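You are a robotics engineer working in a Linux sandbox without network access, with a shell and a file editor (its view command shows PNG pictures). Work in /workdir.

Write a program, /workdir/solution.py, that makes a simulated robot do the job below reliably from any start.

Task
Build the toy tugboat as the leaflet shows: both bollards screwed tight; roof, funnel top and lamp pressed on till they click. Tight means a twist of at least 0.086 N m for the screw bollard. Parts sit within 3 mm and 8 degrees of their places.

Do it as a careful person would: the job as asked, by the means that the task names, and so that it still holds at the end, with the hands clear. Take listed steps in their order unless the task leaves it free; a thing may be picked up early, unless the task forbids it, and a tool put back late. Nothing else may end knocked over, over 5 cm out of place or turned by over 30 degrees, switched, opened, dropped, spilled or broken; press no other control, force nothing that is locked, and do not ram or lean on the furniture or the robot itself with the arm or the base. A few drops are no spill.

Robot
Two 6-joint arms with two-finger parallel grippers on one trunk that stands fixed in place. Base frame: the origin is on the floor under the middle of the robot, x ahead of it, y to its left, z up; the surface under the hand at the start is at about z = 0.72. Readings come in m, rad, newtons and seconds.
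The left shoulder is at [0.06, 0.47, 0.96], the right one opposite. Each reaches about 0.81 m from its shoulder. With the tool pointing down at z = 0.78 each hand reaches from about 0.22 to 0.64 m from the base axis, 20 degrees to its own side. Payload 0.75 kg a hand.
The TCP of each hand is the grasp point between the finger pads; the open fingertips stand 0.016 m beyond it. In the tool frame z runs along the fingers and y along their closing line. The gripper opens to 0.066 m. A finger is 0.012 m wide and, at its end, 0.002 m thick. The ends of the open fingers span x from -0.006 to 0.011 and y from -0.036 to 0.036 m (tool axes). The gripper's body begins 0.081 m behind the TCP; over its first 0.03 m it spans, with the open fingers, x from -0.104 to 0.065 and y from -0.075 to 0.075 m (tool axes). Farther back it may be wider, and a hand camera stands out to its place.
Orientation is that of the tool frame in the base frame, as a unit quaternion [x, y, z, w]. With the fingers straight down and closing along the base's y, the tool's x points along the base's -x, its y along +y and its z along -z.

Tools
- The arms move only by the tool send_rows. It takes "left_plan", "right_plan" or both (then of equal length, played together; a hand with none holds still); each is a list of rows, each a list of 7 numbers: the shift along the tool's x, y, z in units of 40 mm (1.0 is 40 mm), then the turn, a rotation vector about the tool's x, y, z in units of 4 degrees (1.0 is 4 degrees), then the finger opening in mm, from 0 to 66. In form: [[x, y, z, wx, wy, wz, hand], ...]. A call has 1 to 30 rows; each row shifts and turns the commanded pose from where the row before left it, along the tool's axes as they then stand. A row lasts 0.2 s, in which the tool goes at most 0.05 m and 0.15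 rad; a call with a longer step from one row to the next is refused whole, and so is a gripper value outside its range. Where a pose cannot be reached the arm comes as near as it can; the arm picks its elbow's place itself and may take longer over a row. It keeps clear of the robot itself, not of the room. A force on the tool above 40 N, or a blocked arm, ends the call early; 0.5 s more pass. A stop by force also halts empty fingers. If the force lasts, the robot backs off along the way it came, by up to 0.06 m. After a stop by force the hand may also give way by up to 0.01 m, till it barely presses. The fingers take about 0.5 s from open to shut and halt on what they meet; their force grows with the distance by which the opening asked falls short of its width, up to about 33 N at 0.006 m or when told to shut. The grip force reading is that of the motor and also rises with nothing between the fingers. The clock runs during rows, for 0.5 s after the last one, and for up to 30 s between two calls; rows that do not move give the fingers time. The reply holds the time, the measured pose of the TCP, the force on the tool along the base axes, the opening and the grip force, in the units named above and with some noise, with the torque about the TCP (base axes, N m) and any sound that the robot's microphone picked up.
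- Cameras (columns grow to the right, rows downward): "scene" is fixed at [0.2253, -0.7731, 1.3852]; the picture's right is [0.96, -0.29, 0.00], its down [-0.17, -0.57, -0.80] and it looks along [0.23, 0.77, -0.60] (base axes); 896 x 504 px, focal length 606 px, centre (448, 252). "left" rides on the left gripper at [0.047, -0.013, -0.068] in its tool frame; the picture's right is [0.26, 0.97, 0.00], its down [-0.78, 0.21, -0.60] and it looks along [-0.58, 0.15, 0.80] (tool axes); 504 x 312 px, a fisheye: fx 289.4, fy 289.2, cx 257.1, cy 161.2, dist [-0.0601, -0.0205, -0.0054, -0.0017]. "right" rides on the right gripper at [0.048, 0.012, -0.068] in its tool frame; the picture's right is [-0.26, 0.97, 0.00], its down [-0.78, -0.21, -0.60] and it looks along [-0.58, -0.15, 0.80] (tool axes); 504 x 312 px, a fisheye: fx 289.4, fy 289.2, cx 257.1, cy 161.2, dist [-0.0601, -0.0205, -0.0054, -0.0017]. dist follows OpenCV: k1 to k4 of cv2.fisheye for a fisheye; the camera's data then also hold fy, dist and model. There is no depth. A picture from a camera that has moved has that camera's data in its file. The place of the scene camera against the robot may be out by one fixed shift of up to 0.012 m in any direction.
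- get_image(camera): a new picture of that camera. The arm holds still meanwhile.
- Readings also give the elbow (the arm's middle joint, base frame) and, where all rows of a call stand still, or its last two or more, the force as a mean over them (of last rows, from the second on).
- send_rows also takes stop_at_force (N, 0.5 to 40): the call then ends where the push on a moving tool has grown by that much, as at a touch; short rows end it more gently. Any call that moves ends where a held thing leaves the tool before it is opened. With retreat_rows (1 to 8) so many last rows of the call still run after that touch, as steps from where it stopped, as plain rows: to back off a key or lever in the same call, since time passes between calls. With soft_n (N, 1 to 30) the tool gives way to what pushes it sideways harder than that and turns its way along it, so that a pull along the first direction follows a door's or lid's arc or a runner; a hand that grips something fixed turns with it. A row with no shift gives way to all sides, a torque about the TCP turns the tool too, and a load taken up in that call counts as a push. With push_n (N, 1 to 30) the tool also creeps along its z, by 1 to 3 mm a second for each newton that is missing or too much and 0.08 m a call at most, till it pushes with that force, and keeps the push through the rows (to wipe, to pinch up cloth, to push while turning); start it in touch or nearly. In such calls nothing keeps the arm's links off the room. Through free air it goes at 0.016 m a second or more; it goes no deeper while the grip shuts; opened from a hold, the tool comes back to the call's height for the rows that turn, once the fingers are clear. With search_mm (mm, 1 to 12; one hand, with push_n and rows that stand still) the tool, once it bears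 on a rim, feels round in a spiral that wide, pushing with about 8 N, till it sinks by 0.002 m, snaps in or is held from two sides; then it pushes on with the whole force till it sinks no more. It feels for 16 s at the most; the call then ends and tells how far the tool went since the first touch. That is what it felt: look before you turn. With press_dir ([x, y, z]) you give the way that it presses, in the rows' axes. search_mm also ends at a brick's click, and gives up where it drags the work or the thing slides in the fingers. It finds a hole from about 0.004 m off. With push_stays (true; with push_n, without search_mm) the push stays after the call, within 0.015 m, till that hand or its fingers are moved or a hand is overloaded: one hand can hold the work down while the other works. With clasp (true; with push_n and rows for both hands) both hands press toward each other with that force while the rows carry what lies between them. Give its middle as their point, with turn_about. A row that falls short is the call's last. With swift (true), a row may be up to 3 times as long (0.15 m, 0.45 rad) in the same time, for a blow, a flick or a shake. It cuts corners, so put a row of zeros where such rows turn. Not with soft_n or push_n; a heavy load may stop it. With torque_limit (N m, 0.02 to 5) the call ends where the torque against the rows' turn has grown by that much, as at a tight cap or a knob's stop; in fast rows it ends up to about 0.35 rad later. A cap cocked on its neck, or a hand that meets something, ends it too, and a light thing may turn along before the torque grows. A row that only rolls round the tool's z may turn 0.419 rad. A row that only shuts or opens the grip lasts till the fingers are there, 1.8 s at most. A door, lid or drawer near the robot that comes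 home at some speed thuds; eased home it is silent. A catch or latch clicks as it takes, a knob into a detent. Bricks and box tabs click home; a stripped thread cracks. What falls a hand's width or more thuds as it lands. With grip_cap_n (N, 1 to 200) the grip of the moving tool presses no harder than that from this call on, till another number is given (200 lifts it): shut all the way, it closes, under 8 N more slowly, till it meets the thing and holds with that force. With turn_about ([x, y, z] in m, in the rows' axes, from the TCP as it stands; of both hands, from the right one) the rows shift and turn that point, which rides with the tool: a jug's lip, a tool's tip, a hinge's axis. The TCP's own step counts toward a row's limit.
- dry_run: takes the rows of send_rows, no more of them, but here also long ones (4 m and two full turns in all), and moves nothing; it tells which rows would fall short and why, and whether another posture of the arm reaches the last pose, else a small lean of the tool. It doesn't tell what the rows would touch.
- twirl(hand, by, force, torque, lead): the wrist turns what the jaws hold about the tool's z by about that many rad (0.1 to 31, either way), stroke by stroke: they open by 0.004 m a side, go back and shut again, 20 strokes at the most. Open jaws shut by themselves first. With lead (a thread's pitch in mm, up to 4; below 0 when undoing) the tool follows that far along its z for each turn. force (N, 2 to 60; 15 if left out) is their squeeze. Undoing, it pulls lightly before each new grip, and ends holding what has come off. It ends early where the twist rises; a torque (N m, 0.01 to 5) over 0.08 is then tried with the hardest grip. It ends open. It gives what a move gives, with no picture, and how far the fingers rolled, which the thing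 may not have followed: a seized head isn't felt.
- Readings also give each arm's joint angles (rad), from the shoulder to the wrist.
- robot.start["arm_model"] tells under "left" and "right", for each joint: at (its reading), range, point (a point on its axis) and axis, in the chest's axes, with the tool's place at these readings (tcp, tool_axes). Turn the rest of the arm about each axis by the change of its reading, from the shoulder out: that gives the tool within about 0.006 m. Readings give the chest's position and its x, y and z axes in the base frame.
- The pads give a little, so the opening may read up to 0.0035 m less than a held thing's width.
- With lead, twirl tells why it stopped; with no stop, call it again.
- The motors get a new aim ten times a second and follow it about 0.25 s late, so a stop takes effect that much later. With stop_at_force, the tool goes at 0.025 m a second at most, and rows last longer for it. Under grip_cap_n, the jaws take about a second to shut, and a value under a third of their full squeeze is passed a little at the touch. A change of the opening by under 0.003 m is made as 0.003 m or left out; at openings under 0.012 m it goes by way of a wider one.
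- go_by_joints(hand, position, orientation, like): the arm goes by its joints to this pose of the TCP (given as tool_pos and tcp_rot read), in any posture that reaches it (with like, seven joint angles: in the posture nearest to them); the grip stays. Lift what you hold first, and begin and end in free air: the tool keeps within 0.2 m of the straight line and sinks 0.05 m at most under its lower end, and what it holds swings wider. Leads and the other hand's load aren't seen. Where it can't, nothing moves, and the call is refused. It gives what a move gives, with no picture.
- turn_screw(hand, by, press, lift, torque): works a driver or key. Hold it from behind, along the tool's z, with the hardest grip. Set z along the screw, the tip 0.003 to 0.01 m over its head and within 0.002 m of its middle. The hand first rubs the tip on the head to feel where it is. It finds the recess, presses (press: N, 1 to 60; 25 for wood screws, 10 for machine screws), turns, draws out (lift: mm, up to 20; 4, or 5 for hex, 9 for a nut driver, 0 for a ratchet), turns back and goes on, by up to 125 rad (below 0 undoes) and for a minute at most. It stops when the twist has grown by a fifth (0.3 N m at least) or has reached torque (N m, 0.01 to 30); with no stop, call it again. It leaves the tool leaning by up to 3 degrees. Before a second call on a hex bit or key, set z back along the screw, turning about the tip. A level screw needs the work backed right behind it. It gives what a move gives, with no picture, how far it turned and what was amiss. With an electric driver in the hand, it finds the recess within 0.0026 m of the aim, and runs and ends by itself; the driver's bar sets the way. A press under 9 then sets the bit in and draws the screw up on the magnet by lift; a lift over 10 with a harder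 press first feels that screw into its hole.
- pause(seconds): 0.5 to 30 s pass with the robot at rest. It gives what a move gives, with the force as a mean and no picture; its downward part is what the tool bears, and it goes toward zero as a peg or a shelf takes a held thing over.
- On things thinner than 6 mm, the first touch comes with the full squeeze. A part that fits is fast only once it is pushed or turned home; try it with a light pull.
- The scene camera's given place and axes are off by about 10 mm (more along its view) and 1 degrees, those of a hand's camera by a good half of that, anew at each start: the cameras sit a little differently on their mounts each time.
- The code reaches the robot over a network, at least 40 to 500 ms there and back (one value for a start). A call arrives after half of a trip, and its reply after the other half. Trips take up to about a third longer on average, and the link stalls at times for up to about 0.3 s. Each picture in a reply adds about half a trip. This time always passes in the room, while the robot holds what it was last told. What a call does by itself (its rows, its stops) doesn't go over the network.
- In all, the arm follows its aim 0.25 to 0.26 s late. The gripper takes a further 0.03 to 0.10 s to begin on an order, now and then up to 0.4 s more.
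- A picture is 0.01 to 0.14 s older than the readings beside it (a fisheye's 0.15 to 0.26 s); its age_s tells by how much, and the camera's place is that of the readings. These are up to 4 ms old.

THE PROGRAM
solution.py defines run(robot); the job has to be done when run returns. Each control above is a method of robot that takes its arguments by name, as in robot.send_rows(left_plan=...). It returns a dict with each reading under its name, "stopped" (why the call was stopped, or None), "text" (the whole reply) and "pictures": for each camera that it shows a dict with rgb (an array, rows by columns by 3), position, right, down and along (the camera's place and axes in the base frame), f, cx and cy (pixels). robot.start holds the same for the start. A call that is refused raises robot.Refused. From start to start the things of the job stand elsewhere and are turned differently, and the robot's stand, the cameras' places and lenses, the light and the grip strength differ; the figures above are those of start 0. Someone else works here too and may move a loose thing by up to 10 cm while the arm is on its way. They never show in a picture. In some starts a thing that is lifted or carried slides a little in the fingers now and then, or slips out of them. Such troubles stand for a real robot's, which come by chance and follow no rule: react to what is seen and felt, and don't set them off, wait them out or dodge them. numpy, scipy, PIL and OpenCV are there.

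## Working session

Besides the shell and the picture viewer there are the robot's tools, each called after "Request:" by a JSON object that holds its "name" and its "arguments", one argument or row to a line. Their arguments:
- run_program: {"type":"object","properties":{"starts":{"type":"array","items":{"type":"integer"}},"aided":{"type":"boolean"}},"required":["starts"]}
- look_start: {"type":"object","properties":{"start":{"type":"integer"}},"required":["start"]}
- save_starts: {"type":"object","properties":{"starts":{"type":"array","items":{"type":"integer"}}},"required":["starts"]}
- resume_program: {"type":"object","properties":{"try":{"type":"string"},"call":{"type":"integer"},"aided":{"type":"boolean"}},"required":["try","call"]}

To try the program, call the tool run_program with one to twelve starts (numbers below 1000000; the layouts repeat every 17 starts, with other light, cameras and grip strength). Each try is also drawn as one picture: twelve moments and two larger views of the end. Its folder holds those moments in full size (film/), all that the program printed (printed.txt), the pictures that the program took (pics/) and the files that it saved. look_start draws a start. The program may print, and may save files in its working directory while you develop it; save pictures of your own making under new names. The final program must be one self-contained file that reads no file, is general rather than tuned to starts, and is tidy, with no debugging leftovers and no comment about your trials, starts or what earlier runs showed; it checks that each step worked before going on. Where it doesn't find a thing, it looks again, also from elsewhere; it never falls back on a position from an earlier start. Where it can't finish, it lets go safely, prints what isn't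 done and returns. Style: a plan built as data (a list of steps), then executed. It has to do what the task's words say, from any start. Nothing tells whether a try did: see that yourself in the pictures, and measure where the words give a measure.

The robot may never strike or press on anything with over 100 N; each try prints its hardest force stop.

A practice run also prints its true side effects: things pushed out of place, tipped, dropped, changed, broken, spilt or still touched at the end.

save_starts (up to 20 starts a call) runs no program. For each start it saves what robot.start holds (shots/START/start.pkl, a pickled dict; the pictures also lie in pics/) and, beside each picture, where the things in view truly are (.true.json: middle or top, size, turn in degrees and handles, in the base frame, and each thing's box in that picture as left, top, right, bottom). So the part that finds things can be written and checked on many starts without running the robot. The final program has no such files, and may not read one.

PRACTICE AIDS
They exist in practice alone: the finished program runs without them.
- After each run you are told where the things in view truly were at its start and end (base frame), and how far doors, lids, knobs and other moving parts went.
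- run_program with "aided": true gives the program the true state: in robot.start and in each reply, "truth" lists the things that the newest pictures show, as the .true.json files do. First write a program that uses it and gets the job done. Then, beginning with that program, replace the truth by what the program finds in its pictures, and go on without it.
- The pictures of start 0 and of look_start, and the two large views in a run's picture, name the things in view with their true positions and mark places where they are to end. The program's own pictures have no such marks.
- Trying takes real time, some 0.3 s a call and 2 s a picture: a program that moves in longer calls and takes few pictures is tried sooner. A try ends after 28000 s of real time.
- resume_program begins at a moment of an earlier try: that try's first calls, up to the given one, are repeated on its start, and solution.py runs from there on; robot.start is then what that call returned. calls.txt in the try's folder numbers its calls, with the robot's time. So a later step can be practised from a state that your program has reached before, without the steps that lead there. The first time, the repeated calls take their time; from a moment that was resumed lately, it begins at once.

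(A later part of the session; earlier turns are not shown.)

```bash
cd /workdir; cat src/parts.py src/space.py
```

```text
from arm import *
# ---------------------------------------------------------------- the kit (millimetres; x points to the bow)

BOARD_TOP, TABLE_TOP = 0.728, 0.7205
QUARTER = np.pi / 2
ROUND = 24
PAD = np.array([3.6, 0.0, 12.9]) * MM
TILTS = np.radians([*range(-130, -60, 10), *range(-60, 61, 5), *range(70, 131, 10)])


def spot(x=0.0, y=0.0, z=0.0, rot=None):
    return frame((x, y, z), rot)


def mirrored(half):
    return np.array([(x, -y) for x, y in half] + list(half[::-1]))


def oblong(length, width):
    return mirrored([(-length, width), (length, width)])


def polygon(radius, sides=20):
    angles = (np.arange(sides) + 0.5) * 2 * np.pi / sides
    return radius * np.column_stack([np.cos(angles), np.sin(angles)])


def level(outline, z):
    return np.column_stack([outline, np.full(len(outline), z)])


def inset(outline, by):
    inward = unit(np.roll(outline, -1, 0) - outline)[:, ::-1] * (-1, 1)
    before = np.roll(inward, 1, 0)
    return outline + by * (inward + before) / (1 + (inward * before).sum(1))[:, None]


def wall(quarter, out, along=0.0, z=0.0):
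    """A frame on an upright wall that faces so many quarter turns from the bow."""
    return frame(rot=rot_z(quarter * QUARTER)) @ spot(out, along, z, np.array([[0, 0, 1.0], [1, 0, 0], [0, 1, 0]]))


STUDS, HOLES, POCKETS = (-109.5, 104.0), (-109.0, 105.0), (-45.6, 19.3)
RIM, FLOOR, DECK, CABIN, HOUSE, ROOF, RING = 43.4, 18.2, 5.9, 35.3, 30.1, 10.6, 13.6
POST, CUP, PEG, FORK = -26.1, (71.1, 29.0), (-75.8, 35.2), (-165.6, 0.0, 35.6)


def hull_shape():
    rim = mirrored([(-135.3, 48.1), (-117.0, 57.3), (26.8, 57.3), (63.1, 52.9), (93.2, 43.1), (118.2, 26.5), (133.5, 7.4)])
    shape = Shape().loft([level(rim * (0.894, 0.786), 0), level(rim, RIM), level(inset(rim, 4.2), RIM),
                          level(inset(rim, 7.1), FLOOR)], "red")
    for x in STUDS:
        shape.turned([(6.9, FLOOR), (6.9, 43.8)], "red", spot(x))
        shape.turned([(4.0, 43.8), (4.0, 62.0), (3.0, 63.9)], "white", spot(x))
    for x in POCKETS:
        walls = ((17.7, FLOOR), (17.7, 22.6), (14.8, 22.6), (14.8, FLOOR))
        shape.loft([level(oblong(half, half) + (x, 0), z) for half, z in walls], "red", (False, False))
    for y in ((-31.4, -23.7), (23.7, 31.4)):
        shape.box((-177.4, -130.3), y, (22.0, 32.1), "red")
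        shape.box((-177.4, -169.9), y, (32.1, 42.3), "red").box((-161.3, -153.8), y, (32.1, 42.3), "red")
    return shape


def deck_shape():
    rim = mirrored([(-135.1, 48.2), (-119.2, 57.7), (27.9, 57.7), (64.8, 53.1), (95.1, 43.0), (120.0, 26.0), (135.1, 7.0)])
    shape = Shape().prism(rim, 0, DECK, "tan").box((-45.0, 45.3), (-23.1, 23.1), (DECK, 18.5), "tan")
    for x in HOLES:
        shape.patch(polygon(4.56), spot(x, 0, DECK), "hole")
    for side in (-1, 1):
        shape.turned([(6.87, DECK), (6.87, 17.0)], "tan", spot(PEG[0], side * PEG[1]))
        shape.tube(10.46, 13.45, DECK, 12.3, "tan", spot(CUP[0], side * CUP[1]))
    return shape


def cabin_shape():
    shape = Shape().loft([level(oblong(49.85, 27.85), z) for z in (0, 14.4, CABIN)], ["blue", "white"])
    shape.box((10.8, 43.1), (-19.1, 19.1), (CABIN, 42.5), "white")
    shape.turned([(5.75, CABIN), (5.75, 77.6), (4.5, 77.6), (4.5, 85.3), (3.0, 86.8)], "white", spot(POST))
    for quarter in (1, 3):
        for along in (-33.9, -11.3, 11.3, 33.9):
            shape.patch(polygon(5.87), wall(quarter, 27.85, along, 24.85), "glass")
    return shape


def house_shape():
    shape = Shape().box((-21, 21), (-23.9, 23.9), (0, HOUSE), "yellow").box((-18.4, 18.4), (-21.35, 21.35), (HOUSE, 35.4), "yellow")
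    for quarter in range(4):
        out, middle, half = (23.9, 9.25, 7.57) if quarter % 2 else (21.0, 10.6, 8.65)
        for along in (-middle, middle):
            shape.patch(oblong(half, 6.05), wall(quarter, out, along, 21.9), "glass")
    return shape


def life_ring_shape():
    corners = ((12.8, 3.2), (12.8, 8.3), (11.2, 8.3), (11.2, 3.2))
    profile = [(r + 3.2 * np.sin(a), z - 3.2 * np.cos(a))
               for k, (r, z) in enumerate(corners) for a in (k + np.array([0, 0.5, 1])) * QUARTER]
    return Shape().turned(profile + profile[:1], "orange", caps=(False, False), smooth=True)


def lamp_shape():
    dome = [(7.27, 8.7)] + [(7.27 * np.cos(a), 13.1 + 7.3 * np.sin(a)) for a in np.linspace(0, 1.4, 6)]
    return Shape().turned([(7.1, 0), (7.1, 8.7)], "orange").turned(dome, "amber", smooth=True)


def wheel_shape():
    shape, axle = Shape(), spot(rot=rot_x(QUARTER))
    for low in (-22.6, 19.4):
        shape.prism(polygon(25.0, 8), low, low + 3.2, "yellow", axle)
    for low in (-32.8, 22.6):
        shape.turned([(3.5, low), (3.5, low + 10.2)], "white", axle)
    for k in range(4):
        shape.box((-24.5, 24.5), (-19.4, 19.4), (-1, 1), "yellow", spot(rot=rot_y((k + 0.5) * np.pi / 4)))
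    return shape


def finger_shape(side):
    """A finger in the tool's frame, with the hand shut."""
    rings = []
    for z, front in ((-81, 19.2), (-59, 19.1), (-57, 23.6), (-54, 25.8), (-51, 27.0), (-48, 27.1), (-45, 26.4),
                     (-42, 24.2), (-38, 19.3), (15.88, 8.55)):
        back = 15.8 - z
        low, inner, outer = -1.36 - 0.358 * min(back, 68), 0.1 * min(back, 73) - 0.05, 1.81 + 0.442 * back if z > -40 else 27.07
        near, far = sorted((side * inner, side * outer))
        rings.append(np.array([(low, near, z), (front, near, z), (front, far, z), (low, far, z)]))
    return Shape().loft(rings, "finger").done()


FINGERS = {side: finger_shape(side) for side in (-1, 1)}


class Pinch:
    """Where a part may be held: the point between the pads, the width there, and the headings of the closing line.

    Without headings the part is held end to end."""

    def __init__(self, point, width, headings=(0,), toll=0.0):
        self.point, self.width, self.toll = np.array(point) * MM, width * MM, toll
        turns = [tool_turn(yaw, tilt) for yaw in np.radians(headings) for tilt in TILTS] or [rot_x(QUARTER), rot_x(-QUARTER)]
        self.tools = [frame(self.point, turn if len(headings) else turn @ tool_turn(0, 0)) @ frame(-PAD) for turn in turns]


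class Kind:
    """A sort of part: its shape, how often it repeats in a turn, its pinches and the ways it can lie."""

    def __init__(self, name, shape, repeats=1, pinches=(), tumbles=(), flips=False, rolls=False, hollow=0.0):
        self.name, self.shape, self.repeats, self.pinches, self.hollow = name, shape.done(), repeats, pinches, hollow * MM
        self.turns_that_count = np.array([1, not rolls, repeats != ROUND])
        self.twins = [frame(rot=rot_z(k * 2 * np.pi / repeats)) for k in range(repeats)]
        if flips:
            self.twins += [twin @ frame(UP * self.shape.high[2], rot_x(np.pi)) for twin in self.twins]
        self.rests = [frame(-UP * (self.shape.vertices @ turn[2]).min(), turn) for turn in (np.eye(3), *tumbles)]


class Part:
    def __init__(self, kind, pose):
        self.kind, self.shape, self.pose, self.fitted = kind, kind.shape, pose, False

    @property
    def middle(self):
        return carry(self.pose, self.shape.middle)

    @property
    def top(self):
        return carry(self.pose, self.shape.vertices)[:, 2].max()

    @property
    def upright(self):
        return min(lean(self.pose @ twin) for twin in self.kind.twins) < 0.4

    def misfit(self, seat):
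        """How far the part is beside and above a seat, and by what angle it is turned from it."""
        miss = self.middle - carry(seat, self.shape.middle)
        turns = [vector_of((inverse(seat @ twin) @ self.pose)[:3, :3]) for twin in self.kind.twins]
        return np.hypot(*miss[:2]), miss[2], np.linalg.norm(min(turns, key=np.linalg.norm) * self.kind.turns_that_count)


ON_SIDE, ON_EDGE, OVER = rot_y(QUARTER), rot_x(QUARTER), rot_y(np.pi)
ANY_WAY = range(0, 360, 15)

BOARD = Kind("board", Shape().box((-349.2, 349.2), (-179.1, 179.1), (-7.6, 0), "teal"), 2)
HULL = Kind("hull", hull_shape())
DECK_PLATE = Kind("deck", deck_shape(), 1, [Pinch((x, 0, 13), 46.2, (0, 180), toll) for x, toll in ((-6, 0), (-28, 3), (16, 3), (30, 6))])
WEIGHT = Kind("ballast weight", Shape().box((-13.85, 13.85), (-13.85, 13.85), (0, 19.3), "steel"), 4,
              [Pinch((0, 0, 13.5), 27.7)], [ON_SIDE], True)
BOLLARD = Kind("bollard", Shape().turned([(8.5, 0), (8.5, 7.45), (12.57, 7.45), (12.57, 17.8), (8.6, 19), (2, 20)], "black"),
               ROUND, [Pinch((0, 0, 12.8), 25.1)], [ON_SIDE, OVER])
BARREL = Kind("barrel", Shape().turned([(9.7, z) for z in (0, 7.3, 9.9, 17.6, 20.2, 27.5)],
                                       ["brown", "hoop", "brown", "hoop", "brown"]),
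              ROUND, [Pinch((0, 0, 17), 19.4)], [ON_SIDE], True)
LIFE_RING = Kind("life ring", life_ring_shape(), ROUND, [Pinch((0, 0, 7.5), 32.0)], [], True, hollow=8.0)
CABIN_BOX = Kind("cabin", cabin_shape(), 1, [Pinch((0, 0, 24), 55.7, (0, 180)), Pinch((POST, 0, 56), 11.5, ANY_WAY, 3.0)],
                 [ON_EDGE, ON_EDGE.T])
RED_RING, WHITE_RING = (Kind(f"{paint} funnel ring", Shape().tube(6.5, 14.8, 0, RING, paint), ROUND,
                             [Pinch((0, 0, 8.5), 29.6)], [ON_SIDE], True, hollow=6.5) for paint in ("red", "white"))
FUNNEL_TOP = Kind("funnel top", Shape().turned([(15.77, 0), (15.77, 16.6), (12.5, 16.6), (12.5, 12.4)], "black"),
                  ROUND, [Pinch((0, 0, 9), 31.5)], [ON_SIDE, OVER], hollow=12.5)
WHEELHOUSE = Kind("wheelhouse", house_shape(), 2, [Pinch((0, 0, 21), 47.8), Pinch((0, 0, 21), 42.0, (90,))], [ON_SIDE, ON_EDGE, OVER])
ROOF_PLATE = Kind("roof", Shape().box((-22.8, 22.8), (-25.75, 25.75), (0, ROOF), "blue").tube(7.3, 10.6, ROOF, 22.3, "blue"), 2,
                  [Pinch((0, 0, 7.5), 51.5), Pinch((0, 0, 7.5), 45.6, (90,)), Pinch((0, 0, 17.5), 21.2, ANY_WAY[:12], 3.0)],
                  [OVER, ON_SIDE, ON_EDGE])
MAST = Kind("mast", Shape().turned([(7, 0), (7, 26), (3.64, 26), (3.64, 57.2), (2.24, 57.2), (2.24, 65.2), (1, 66.7)], "white"),
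            ROUND, [Pinch((0, 0, 19.5), 14.0)], [ON_SIDE])
PENNANT = Kind("pennant", Shape().tube(4.15, 7, 0, 17.6, "green").prism([(6.5, 0.3), (31.7, 9), (6.5, 17.5)], -1, 1, "green",
                                                                      spot(rot=ON_EDGE)),
               1, [Pinch((0, 0, 9.5), 14.0, (0, 180)), Pinch((0, 0, 9.5), 14.0, (-30, -15, 15, 30, 150, 165, 195, 210), 1.0),
                   Pinch((0, 0, 13.5), 14.0, (-45, -30, 0, 30, 45, 135, 150, 180, 210, 225), 3.0)],
               [rot_y(0.19) @ ON_EDGE], True)
LAMP = Kind("lamp", lamp_shape(), ROUND, [Pinch((0, 0, 9.5), 14.4), Pinch((0, 0, 10.2), 20.3, (), 4.0)], [ON_SIDE])
WHEEL = Kind("paddle wheel", wheel_shape(), 2, [Pinch((0, 0, 15), 45.2)], rolls=True)

KIT = [CABIN_BOX, WHEEL, WHEELHOUSE, ROOF_PLATE, WEIGHT, WEIGHT, FUNNEL_TOP, RED_RING, RED_RING, WHITE_RING, LIFE_RING,
       LIFE_RING, BARREL, BARREL, BOLLARD, BOLLARD, MAST, PENNANT, LAMP]
from parts import *
# ---------------------------------------------------------------- free space

GAZE = unit([0.0, -0.33, 1.0])
MARGINS = ((0, 0.2), (1, 0.4), (2, 0.6), (4, 0.8), (7, 0.8), (12, 12.0))
AMPLE = len(MARGINS)
STAND_FRONT, STAND_TOP = 0.183, 0.84
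HAND_BOXES = (((-28, 28), (-79, 79), (-115, -78)), ((-110, -20), (-29, 29), (-140, -84)),
              ((20, 70), (-5, 31), (-112, -62)), ((-35, 35), (-35, 35), (-230, -115)))
KNUCKLE = ((-30, 29), (6, 30), (-81, -37))
FINGER_POINTS, KNUCKLE_POINTS = FINGERS[1].skin(3 * MM), Shape().box(*KNUCKLE, "finger").done().skin(9 * MM)
FINGER_POINTS = FINGER_POINTS[FINGER_POINTS[:, 2] > -0.04]
PALM_POINTS = np.concatenate([Shape().box(*box, "finger").done().skin(10 * MM) for box in HAND_BOXES])


def paired(points, opening):
    one = points + (0, opening / 2, 0)
    return np.concatenate([one, one * (1, -1, 1)])


def palm_points(arm, opening):
    return np.concatenate([PALM_POINTS * (1, arm.mirror, 1), paired(KNUCKLE_POINTS, opening)])


def hand_points(arm, opening):
    return np.concatenate([palm_points(arm, opening), paired(FINGER_POINTS, opening)])


def lifted(poses, by):
    return poses + frame(UP * by) - np.eye(4)


def height_map(parts, corner, cells, cell, floor):
    top = np.full(cells, floor, np.float32)
    faces = [carry(part.pose, part.shape.vertices)[part.shape.quads[part.shape.normals @ part.pose[2, :3] > 0.02]] for part in parts]
    for face in sorted((face for some in faces for face in some), key=lambda face: face[:, 2].max()):
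        cv2.fillConvexPoly(top, np.round((face[:, :2] - corner)[:, ::-1] / cell * 16).astype(np.int32), float(face[:, 2].max()), shift=4)
    return top


class Ground:
    """Height maps of all that stands on the table, each with a wider margin than the one before."""

    def __init__(self, parts, back_wall=(1, 0), floor=TABLE_TOP, corner=(0.1, -0.6), size=(800, 1200)):
        self.corner, self.size, self.floor = np.array(corner), np.array(size), floor
        top = height_map(parts, self.corner, size, MM, floor)
        beyond = corner[0] + np.arange(size[0]) * MM - back_wall[0]
        behind = np.abs(corner[1] + np.arange(size[1]) * MM - back_wall[1]) < 0.3
        top = np.maximum(top, floor + np.clip(1.75 * beyond, 0, 0.33)[:, None] * behind).astype(np.float32)
        if floor == TABLE_TOP:
            top[:int((STAND_FRONT - corner[0]) / MM)] = STAND_TOP
        maps, grown = [], 0
        for across, above in MARGINS:
            top = cv2.dilate(top, cv2.getStructuringElement(cv2.MORPH_ELLIPSE, (2 * (across - grown) + 1,) * 2))
            maps.append((top + np.float32(above * MM - floor)).astype(np.float16))
            grown = across
        self.maps = np.stack(maps, -1).reshape(-1, AMPLE)

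    def cells(self, points):
        cell = np.clip(((points[..., :2] - self.corner) / MM + 0.5).astype(int), 0, self.size - 1)
        return cell[..., 0] * self.size[1] + cell[..., 1]

    def room(self, poses, points):
        """For each pose, how many of the margins the points keep; 0 is a collision."""
        kept = np.zeros(len(poses), int)
        for start in range(0, len(poses), 100):
            some = poses[start:start + 100]
            placed = points @ some[:, :3, :3].transpose(0, 2, 1) + (some[:, None, :3, 3] - UP * self.floor)
            cells, kept[start:start + 100] = self.cells(placed), AMPLE
            pose, point = np.nonzero(self.maps[cells, -1] > placed[..., 2])
            np.minimum.at(kept, start + pose, (self.maps[cells[pose, point]] <= placed[pose, point, 2:]).sum(1))
        return kept

    def hides(self, target, eyes):
        """Whether something stands between a point and each of the eyes."""
        line = target + unit(eyes - target)[:, None] * np.arange(0.025, 0.12, 0.003)[:, None]
        return (self.maps[self.cells(line), 2] > line[..., 2] - self.floor).any(1)


def raised(arm, joints, height):
    """The joints that hold the tool at a height, drawn toward the shoulder as far as the reach demands."""
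    pose = arm.pose_at(joints)
    lift, inward = max(height - pose[2, 3], 0), unit((arm.base[:3, 3] - pose[:3, 3]) * (1, 1, 0))
    for ease, back in ((ease, back) for ease in (1, 0.7, 0.4, 0) for back in np.arange(0, 0.6 * lift + MM, 0.005)):
        turn = rot_of(vector_of(tool_turn(heading(pose) + np.pi, 0) @ pose[:3, :3].T) * (1 - ease))
        high = frame(pose[:3, 3] + UP * lift + inward * back, turn @ pose[:3, :3])
        if arm.reaches(high) and np.abs(arm.joints_at(high) - joints).max() < 1.5:
            return arm.joints_at(high)
    return joints


def route(arm, ground, goal, points):
    """The lowest series of joint angles that takes the points, which ride with the tool, clear to the goal."""
    start, best = arm.joints, None
    ends = [arm.pose_at(start), arm.pose_at(goal)]
    tight = ground.room(np.array(ends), points)
    for lift in (None, 0.0, 0.025, 0.05, 0.08, 0.12, 0.17, 0.23):
        stops = [start, goal]
        if lift is not None:
            stops[1:1] = [raised(arm, joints, max(end[2, 3] for end in ends) + lift) for joints in stops]
        poses = np.array([arm.pose_at(joints) for a, b in zip(stops, stops[1:])
                          for joints in np.linspace(a, b, int(np.abs(b - a).max() / 0.025) + 2)])
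        due = np.full(len(poses), AMPLE)
        for end, room in zip(ends, tight):
            if room < AMPLE:
                due = np.minimum(due, room + np.linalg.norm(poses[:, :3, 3] - end[:3, 3], axis=1) // 0.012)
        short = np.maximum(due - ground.room(poses, points), 0).max()
        if best is None or short < best[0]:
            best = short, stops
        if short == 0:
            break
    if best[0] > 2:
        raise Setback(f"the {arm.side} arm has no free way")
    stops = best[1]
    return [stop for before, stop in zip(stops, stops[1:]) if np.abs(stop - before).max() > 1e-3]


def viewpoint(arm, ground, target, distance, taken=(), slant=0.45):
    """Joint angles from which the hand's camera sees a point well, and from another side than the eyes in `taken`."""
    ahead, poses = arm.bearing(target), []
    for yaw, tilt in ((ahead + yaw, tilt) for yaw in np.radians(range(-150, 151, 15)) for tilt in np.radians(range(-40, 41, 10))):
        turn = tool_turn(yaw, tilt)
        poses.append(frame(target - turn @ carry(arm.mount, GAZE * distance), turn))
    poses = np.array(poses)
    poses = poses[arm.reaches(poses)]
    poses = poses[ground.room(lifted(poses, -0.015), hand_points(arm, WIDE_OPEN)) == AMPLE]
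    if not len(poses):
        return None
    eyes, joints = (poses @ arm.mount)[:, :3, 3], arm.joints_at(poses)
    sights = unit(eyes - target)
    cost = 4 * (np.arccos(sights[:, 2]) - slant) ** 2 + 0.25 * np.abs(joints - arm.joints).max(1) + 3 * ground.hides(target, eyes)
    cost += 0.3 * np.maximum(0.6 - joints[:, [2, 4]], 0).sum(1) / 0.3 + 0.1 * np.abs(joints[:, 5])
    for eye in taken:
        cost += 1.5 * np.exp(-0.5 * (np.linalg.norm(sights - unit(eye - target), axis=1) / 0.35) ** 2)
    return joints[cost.argmin()]
```

```bash
cd /workdir; cat src/geo.py src/vis.py
```

```text
import cv2
import numpy as np
from scipy.spatial.transform import Rotation

# ---------------------------------------------------------------- rigid motions

MM = 0.001
UP = np.array([0.0, 0.0, 1.0])


def rot_x(a):
    c, s = np.cos(a), np.sin(a)
    return np.array([[1, 0, 0], [0, c, -s], [0, s, c]])


def rot_y(a):
    c, s = np.cos(a), np.sin(a)
    return np.array([[c, 0, s], [0, 1, 0], [-s, 0, c]])


def rot_z(a):
    c, s = np.cos(a), np.sin(a)
    return np.array([[c, -s, 0], [s, c, 0], [0, 0, 1]])


def rot_of(vector):
    return cv2.Rodrigues(np.asarray(vector, float))[0]


def vector_of(rot):
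    skew = np.array([rot[2, 1] - rot[1, 2], rot[0, 2] - rot[2, 0], rot[1, 0] - rot[0, 1]]) / 2
    sine, cosine = np.linalg.norm(skew), (np.trace(rot) - 1) / 2
    if cosine < -0.9:
        return Rotation.from_matrix(rot).as_rotvec()
    return skew * (np.arctan2(sine, cosine) / sine if sine > 1e-12 else 1.0)


def frame(position=(0, 0, 0), rot=None):
    pose = np.eye(4)
    pose[:3, 3] = position
    if rot is not None:
        pose[:3, :3] = rot
    return pose


def inverse(pose):
    return frame(-pose[:3, :3].T @ pose[:3, 3], pose[:3, :3].T)


def carry(pose, points):
    return np.asarray(points) @ pose[:3, :3].T + pose[:3, 3]


def nudge(step):
    """The pose of a shift (first three numbers) and a turn (last three)."""
    return frame(step[:3], rot_of(step[3:6]))


def step_of(pose):
    return np.concatenate([pose[:3, 3], vector_of(pose[:3, :3])])


def shifted(pose, by):
    return frame(pose[:3, 3] + by, pose[:3, :3])


def spun(pose, angle, about):
    """A pose turned about the upright line through a point."""
    return frame(about, rot_z(angle)) @ shifted(pose, -about)


def unit(vectors):
    vectors = np.asarray(vectors, float)
    return vectors / np.maximum(np.linalg.norm(vectors, axis=-1, keepdims=True), 1e-12)


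def wrap(angle, period=2 * np.pi):
    return (angle + period / 2) % period - period / 2


def heading(pose):
    return np.arctan2(pose[1, 0], pose[0, 0])


def lean(pose):
    return np.arccos(np.clip(pose[2, 2], -1, 1))


def cross(a, b):
    return np.stack([a[..., 1] * b[..., 2] - a[..., 2] * b[..., 1], a[..., 2] * b[..., 0] - a[..., 0] * b[..., 2],
                     a[..., 0] * b[..., 1] - a[..., 1] * b[..., 0]], -1)


# ---------------------------------------------------------------- shapes

class Shape:
    """A rigid body made of coloured four-cornered faces; it is built in millimetres."""

    def __init__(self):
        self.vertices, self.quads, self.colours, self.smooth, self.marks = [], [], [], [], []

    def loft(self, rings, colours, caps=(True, True), smooth=False):
        """Skin a sequence of counter-clockwise rings of points, given from the bottom up."""
        count, base = len(rings[0]), len(self.vertices)
        if not isinstance(colours, list):
            colours = [colours] * max(len(rings) - 1, 1)
        for ring in rings:
            self.vertices.extend(ring)
        for k in range(len(rings) - 1):
            low, high = base + k * count, base + (k + 1) * count
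            for i in range(count):
                j = (i + 1) % count
                self._face([low + i, low + j, high + j, high + i], colours[k], smooth)
        if caps[0]:
            self._fan([base + i for i in range(count)][::-1], colours[0])
        if caps[1]:
            self._fan([base + (len(rings) - 1) * count + i for i in range(count)], colours[-1])
        return self

    def _face(self, quad, colour, smooth=False):
        self.quads.append(quad)
        self.colours.append(colour)
        self.smooth.append(smooth)

    def _fan(self, loop, colour):
        for i in range(1, len(loop) - 1, 2):
            self._face([loop[0], loop[i], loop[i + 1], loop[min(i + 2, len(loop) - 1)]], colour)

    def prism(self, outline, low, high, colour, at=None):
        rings = [np.column_stack([outline, np.full(len(outline), z)]) for z in (low, high)]
        return self.loft(rings if at is None else [carry(at, ring) for ring in rings], colour)

    def box(self, x, y, z, colour, at=None):
        return self.prism([(x[0], y[0]), (x[1], y[0]), (x[1], y[1]), (x[0], y[1])], z[0], z[1], colour, at)

    def turned(self, profile, colours, at=None, caps=(True, True), sides=24, smooth=False):
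        """A body of revolution about z, from (radius, height) pairs."""
        angles = np.arange(sides) * 2 * np.pi / sides
        grow = 1 + (np.pi / sides) ** 2 / 3
        rings = [np.column_stack([r * grow * np.cos(angles), r * grow * np.sin(angles), np.full(sides, z)])
                 for r, z in profile]
        return self.loft(rings if at is None else [carry(at, ring) for ring in rings], colours, caps, smooth)

    def tube(self, inner, outer, low, high, colour, at=None):
        profile = [(inner, low), (outer, low), (outer, high), (inner, high), (inner, low)]
        return self.turned(profile, colour, at, caps=(False, False))

    def patch(self, outline, at, colour):
        """A flat print on the plane z = 0 of the frame `at`."""
        return self.loft([carry(at, np.column_stack([outline, np.full(len(outline), 0.03)]))], colour, (False, True))

    def done(self):
        self.vertices = np.array(self.vertices, float) * MM
        self.quads, self.smooth = np.array(self.quads), np.array(self.smooth)
        self.paints = np.array([HUE_OF.get(c, -1) for c in self.colours])
        self.colours = np.array([PAINTS[c] for c in self.colours], np.float32)
        corners = self.vertices[self.quads]
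        self.normals = unit(cross(corners[:, 2] - corners[:, 0], corners[:, 3] - corners[:, 1]))
        self.low, self.high = self.vertices.min(0), self.vertices.max(0)
        self.middle = (self.low + self.high) / 2
        self.radius = np.linalg.norm(self.vertices - self.middle, axis=1).max()
        twin = np.unique(np.round(self.vertices, 7), axis=0, return_index=True, return_inverse=True)
        same = twin[1][twin[2].ravel()]
        faces_at = {}
        for face, quad in enumerate(same[self.quads]):
            for a, b in zip(quad, np.roll(quad, -1)):
                if a != b:
                    faces_at.setdefault((min(a, b), max(a, b)), []).append(face)
        self.edges = np.array(list(faces_at))
        self.beside = np.array([(faces[0], faces[-1]) for faces in faces_at.values()])
        a, b = self.beside.T
        bent = (self.normals[a] * self.normals[b]).sum(1) < np.cos(np.radians(28))
        self.sharp = (a == b) | (bent & ~(self.smooth[a] & self.smooth[b])) | (self.colours[a] != self.colours[b]).any(1)
        return self

    def skin(self, spacing):
        """Points all over the surface, about `spacing` apart."""
        points = []
        for a, b, c, d in self.vertices[self.quads]:
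            u, v = (np.linspace(0, 1, int(max(np.linalg.norm(p - q), np.linalg.norm(r - s)) / spacing + 1.8))[:, None, None]
                    for p, q, r, s in ((a, b, d, c), (a, d, b, c)))
            near, far = a + (b - a) * u, d + (c - d) * u
            points.append((near + (far - near) * v.reshape(1, -1, 1)).reshape(-1, 3))
        points = np.concatenate(points)
        return points[np.unique(np.round(points / (0.7 * spacing)), axis=0, return_index=True)[1]]

    def cast(self, eye, rays):
        """Distance and face of the first hit of each ray from `eye` (inf and -1 for none)."""
        depth, which = np.full(len(rays), np.inf), np.full(len(rays), -1)
        towards = self.middle - eye
        along = rays @ towards
        near = np.flatnonzero((towards @ towards - np.maximum(along, 0) ** 2) < self.radius ** 2 * 1.01)
        corners = self.vertices[self.quads] - eye
        offset = (corners[:, 0] * self.normals).sum(1)
        front = np.flatnonzero(offset < 0)
        if not len(near) or not len(front):
            return depth, which
        corners = corners[front]
        walls = unit(cross(np.roll(corners, -1, 1), corners)).astype(np.float32).transpose(1, 2, 0)
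        for start in range(0, len(near), 4000):
            chunk = near[start:start + 4000]
            some = rays[chunk].astype(np.float32)
            inside = some @ walls[0] >= -1e-6
            for wall in walls[1:]:
                inside &= some @ wall >= -1e-6
            ray, face = np.nonzero(inside)
            ray, face = chunk[ray], front[face]
            reach = offset[face] / np.minimum((rays[ray] * self.normals[face]).sum(1), -1e-9)
            order = np.argsort(-reach)
            depth[ray[order]], which[ray[order]] = reach[order], face[order]
        return depth, which

    def outline(self, eye, spacing):
        """Points on the creases and contours that face `eye`, `spacing` radians apart, as (edge, fraction)."""
        front = ((eye - self.vertices[self.quads[:, 0]]) * self.normals).sum(1) > 0
        a, b = front[self.beside.T]
        shown = np.flatnonzero((self.sharp & (a | b)) | (a != b))
        ends = self.vertices[self.edges[shown]] - eye
        span = np.linalg.norm(unit(ends[:, 0]) - unit(ends[:, 1]), axis=1) / spacing
        total = np.cumsum(span)
        marks = np.arange(0.5, total[-1], 1.0) if len(total) else np.zeros(0)
        index = np.searchsorted(total, marks)
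        return shown[index], 1 - (total[index] - marks) / np.maximum(span[index], 1e-9)

    def on_edges(self, edge, fraction):
        a, b = self.vertices[self.edges[edge, 0]], self.vertices[self.edges[edge, 1]]
        return a + (b - a) * fraction[:, None], unit(b - a)


PAINTS = {
    "red": (175, 45, 48), "tan": (205, 175, 120), "white": (215, 210, 205), "blue": (62, 105, 180),
    "yellow": (220, 180, 40), "black": (52, 50, 52), "steel": (125, 125, 130), "brown": (110, 72, 48),
    "orange": (225, 115, 45), "amber": (235, 160, 65), "green": (75, 150, 60), "teal": (68, 108, 108),
    "glass": (40, 75, 95), "table": (200, 196, 192), "finger": (36, 35, 35), "hoop": (35, 35, 35),
    "hole": (45, 55, 55), "brass": (170, 135, 55),
}


# How each paint shows in a picture that is balanced on the board: mean and spread of the
# log brightness, of log red over green and of log blue over green.
HUES = {
    "teal": (4.53, 0.24, -0.42, 0.06, 0.0, 0.035), "red": (4.15, 0.45, 0.95, 0.33, 0.0, 0.07),
    "tan": (4.95, 0.3, 0.04, 0.05, -0.36, 0.07), "white": (5.2, 0.28, -0.11, 0.04, -0.04, 0.03),
    "steel": (4.92, 0.17, -0.135, 0.04, 0.0, 0.028), "black": (4.0, 0.36, -0.13, 0.08, -0.01, 0.04),
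    "brown": (4.3, 0.25, 0.2, 0.07, -0.29, 0.08), "orange": (4.75, 0.32, 0.4, 0.14, -0.65, 0.22),
    "yellow": (4.5, 0.45, 0.07, 0.06, -1.3, 0.38), "blue": (4.4, 0.45, -0.55, 0.14, 0.42, 0.09),
    "green": (4.15, 0.45, -0.6, 0.14, -0.68, 0.22),
}
HUE_OF = {name: k for k, name in enumerate(HUES)}
HUE_OF["amber"] = HUE_OF["orange"]
ALIKE = np.eye(len(HUES), dtype=np.float32)
ALIKE[3:5, 3:5] = (1, 0.3), (0.8, 1.2)
from geo import *
# ---------------------------------------------------------------- pictures

class Picture:
    """One picture of a hand camera with its fisheye lens."""

    def __init__(self, data):
        self.soft = cv2.GaussianBlur(data["rgb"].astype(np.float32), (0, 0), 0.6)
        self.size = np.array(self.soft.shape[1::-1])
        self.odds = None
        self.focal = np.array([data["f"], data["fy"]])
        self.centre = np.array([data["cx"], data["cy"]])
        self.dist = np.array(data["dist"])
        self.given = frame(data["position"], Rotation.from_matrix(
            np.column_stack([data["right"], data["down"], data["along"]])).as_matrix())
        self.angles = np.linspace(0, 1.35, 600)
        self.bent = self._bend(self.angles)

    def _bend(self, angle):
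        k, square = self.dist, angle * angle
        return angle * (1 + square * (k[0] + square * (k[1] + square * (k[2] + square * k[3]))))

    def project(self, points):
        """Pixels of points given in the camera's frame."""
        off_axis = np.maximum(np.hypot(points[..., 0], points[..., 1]), 1e-9)
        angle = np.arctan2(off_axis, points[..., 2])
        bent = np.where(angle < 1.3, self._bend(np.minimum(angle, 1.3)), angle)
        return self.centre + self.focal * points[..., :2] * (bent / off_axis)[..., None]

    def rays(self, pixels):
        flat = (np.asarray(pixels, float) - self.centre) / self.focal
        bent = np.maximum(np.linalg.norm(flat, axis=-1), 1e-9)
        angle = np.interp(bent, self.bent, self.angles)
        return np.concatenate([flat * (np.sin(angle) / bent)[..., None], np.cos(angle)[..., None]], -1)

    def holds(self, pixels, margin=2.0):
        framed = ((pixels >= margin) & (pixels <= self.size - 1 - margin)).all(-1)
        return framed & (np.linalg.norm((pixels - self.centre) / self.focal, axis=-1) < 0.93)

    def colours(self, pixels):
        pixels = np.asarray(pixels, np.float32)
        flat = pixels.reshape(-1, 2)
        padded = np.zeros((-(-len(flat) // 256) * 256 + 256, 2), np.float32)
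        padded[:len(flat)] = flat
        found = cv2.remap(self.soft, padded.reshape(-1, 256, 2), None, cv2.INTER_CUBIC, borderMode=cv2.BORDER_REPLICATE)
        return found.reshape(-1, 3)[:len(flat)].reshape(pixels.shape[:-1] + (3,))

    def board_colour(self):
        """The colour in which the board shows, or None if too little of it does."""
        pixels = self.soft[::3, ::3].reshape(-1, 3)
        tint = np.log(pixels[:, ::2] + 8) - np.log(pixels[:, 1:2] + 8)
        board = (tint[:, 0] < -0.14) & (np.abs(tint[:, 1]) < 0.16) & (pixels[:, 1] > 50)
        if board.mean() < 0.02:
            return None
        board = (np.abs(tint - np.median(tint[board], 0)).max(1) < 0.07) & (pixels[:, 1] > 50)
        return np.median(pixels[board], 0)

    def sort_hues(self, board):
        """Work out for every other pixel how likely each paint is."""
        logs = np.log(cv2.resize(self.soft, None, fx=0.5, fy=0.5, interpolation=cv2.INTER_AREA) * (PAINTS["teal"] / board) + 8)
        features = np.stack([logs.mean(2), logs[..., 0] - logs[..., 1], logs[..., 2] - logs[..., 1]], -1)[:, :, None]
        table = np.array(list(HUES.values()), np.float32)
        distance = (((features.astype(np.float32) - table[:, 0::2]) / table[:, 1::2]) ** 2).sum(3)
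        odds = (1 + distance / 8) ** -5.5 / table[:, 1::2].prod(1) ** 0.5
        self.odds = (255 * odds / (odds.sum(2, keepdims=True) + 0.02)).astype(np.uint8)

    def hues(self, pixels):
        cell = np.clip((pixels + 0.5) / 2, 0, self.size // 2 - 1).astype(int)
        return self.odds[cell[..., 1], cell[..., 0]]


def render(camera, bodies, rays):
    """Depth, body index, shaded colour and hue that a camera would see along its rays; bodies are (shape, pose)."""
    depth, owner, hue = np.full(len(rays), np.inf), np.full(len(rays), -1), np.full(len(rays), -1)
    colour = np.tile(np.array(PAINTS["table"], np.float32), (len(rays), 1))
    for index, (shape, pose) in enumerate(bodies):
        local = inverse(pose) @ camera
        reach, face = shape.cast(local[:3, 3], rays @ local[:3, :3].T)
        nearer = np.flatnonzero(reach < depth)
        upward = shape.normals[face[nearer]] @ pose[2, :3]
        mirrors = (shape.paints[face[nearer]] == HUE_OF["steel"]) & (upward < 0.5)
        depth[nearer], owner[nearer], hue[nearer] = reach[nearer], index, np.where(mirrors, -1, shape.paints[face[nearer]])
        colour[nearer] = shape.colours[face[nearer]] * np.where(mirrors, 0.36, 0.72 + 0.28 * upward)[:, None]
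    return depth, owner, colour, hue


class Edges:
    """Points on the visible edges of one body in one picture, and where the picture shows them."""

    def __init__(self, **fields):
        self.__dict__.update(fields)

    def only(self, keep):
        return Edges(**{k: v[keep] if isinstance(v, np.ndarray) else v for k, v in self.__dict__.items()})


def expected_edges(picture, camera, bodies, wanted, spacing=4.0, guard=None):
    """For each wanted body, its edges that should show, with the colour step expected across them."""
    found = []
    for index in wanted:
        shape, pose = bodies[index]
        local = inverse(camera) @ pose
        edge, fraction = shape.outline(inverse(local)[:3, 3], spacing / picture.focal[0])
        points, tangents = shape.on_edges(edge, fraction)
        seen = carry(local, points)
        pixels = picture.project(seen)
        along = unit(picture.project(carry(local, points + tangents * 1e-4)) - pixels)
        edges = Edges(body=index, edge=edge, fraction=fraction, points=points, pixels=pixels,
                      normals=along[:, ::-1] * (1, -1), depth=np.linalg.norm(seen, axis=1))
        keep = picture.holds(pixels, 3.0) & (seen[:, 2] > 0)
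        if guard is not None:
            cell = np.clip(np.round(pixels).astype(int), 0, picture.size - 1)
            keep &= ~guard[cell[:, 1], cell[:, 0]]
        found.append(edges.only(keep))
    if not found:
        return []
    probes = np.concatenate([e.pixels[:, None] + e.normals[:, None] * np.array([-1.3, -0.25, 0.25, 1.3])[:, None]
                             for e in found])
    depth, owner, colour, _ = render(camera, bodies, picture.rays(probes.reshape(-1, 2)))
    depth, owner, colour = depth.reshape(-1, 4), owner.reshape(-1, 4), colour.reshape(-1, 4, 3)
    start = 0
    for k, edges in enumerate(found):
        part = slice(start, start + len(edges.depth))
        start = part.stop
        beyond, mine = depth[part] - edges.depth[:, None], owner[part] == edges.body
        slack = 0.0008 + 0.012 * edges.depth[:, None]
        touching = (mine & (np.abs(beyond) < 2 * slack))[:, 1:3].any(1)
        open_view = (beyond[:, 1:3].max(1) > -0.5 * slack[:, 0]) & ((beyond > -slack) | mine).all(1)
        gap = np.clip(np.minimum(beyond[:, 2], 1) - np.minimum(beyond[:, 1], 1), -0.008, 0.008) / 0.008
        gap = np.where(np.abs(gap) > 0.3, gap, 0)[:, None]
        before, after = colour[part, 0] * (1 + 0.2 * np.minimum(gap, 0)), colour[part, 3] * (1 - 0.2 * np.maximum(gap, 0))
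        edges.step, edges.border = after - before, mine[:, 0] != mine[:, 3]
        plain = (np.abs(colour[part, 0] - colour[part, 1]).max(1) < 25) & (np.abs(colour[part, 2] - colour[part, 3]).max(1) < 25)
        edges.plain = plain
        found[k] = edges.only(touching & open_view & (np.linalg.norm(edges.step, axis=1) > 14))
    return found


def match_edges(picture, edges, reach):
    """Search across each expected edge for the colour step that suits it best."""
    steps = np.arange(-reach - 1.0, reach + 1.01, 0.5)
    lines = edges.pixels[:, None] + edges.normals[:, None] * steps[:, None]
    side = edges.normals[:, None, ::-1] * (1, -1)
    profile = (picture.colours(lines - side) + picture.colours(lines) + picture.colours(lines + side)) / 3
    slope = profile[:, 2:] - profile[:, :-2]
    steps = steps[1:-1]
    way = unit(edges.step)[:, None]
    rise = (slope * way).sum(2)
    stray = np.linalg.norm(slope - rise[..., None] * way, axis=2)
    peak = np.zeros_like(rise, bool)
    peak[:, 1:-1] = (rise[:, 1:-1] >= rise[:, :-2]) & (rise[:, 1:-1] > rise[:, 2:])
    due = np.linalg.norm(edges.step, axis=1)[:, None] * 0.3
    merit = np.minimum(rise - 0.5 * stray, due + 0.2 * rise) * np.exp(-0.5 * (steps / (0.8 * reach)) ** 2)
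    merit = np.where(peak & picture.holds(lines[:, 1:-1], 1.0), merit, -1)
    best = np.clip(merit.argmax(1), 1, len(steps) - 2)
    row = np.arange(len(best))
    low, top, high = rise[row, best - 1], rise[row, best], rise[row, best + 1]
    offset = steps[best] + 0.25 * np.clip((low - high) / np.minimum(low - 2 * top + high, -1e-6), -1, 1)
    edges.offset = offset
    edges.target = edges.pixels + edges.normals * offset[:, None]
    edges.weight = np.where((merit[row, best] > 0) & (top > np.maximum(2.0, 0.2 * due[:, 0])), top ** 2 / (top ** 2 + 64), 0)
    edges.weight *= np.where(edges.plain, 1, 0.4)
    return edges


def edge_terms(picture, local, edges, scale):
    """Residuals in pixels, their derivatives by a small motion of the body in its own frame, and robust weights."""
    seen = carry(local, edges.points)
    pixels = picture.project(seen)
    miss = ((pixels - edges.target) * edges.normals).sum(1)
    slope = np.stack([((picture.project(seen + 1e-6 * axis) - pixels) * edges.normals).sum(1) / 1e-6
                      for axis in local[:3, :3].T], 1)
    weight = edges.weight / (1 + (miss / scale) ** 2) ** 2
    return miss, np.hstack([slope, cross(edges.points, slope)]), weight
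```

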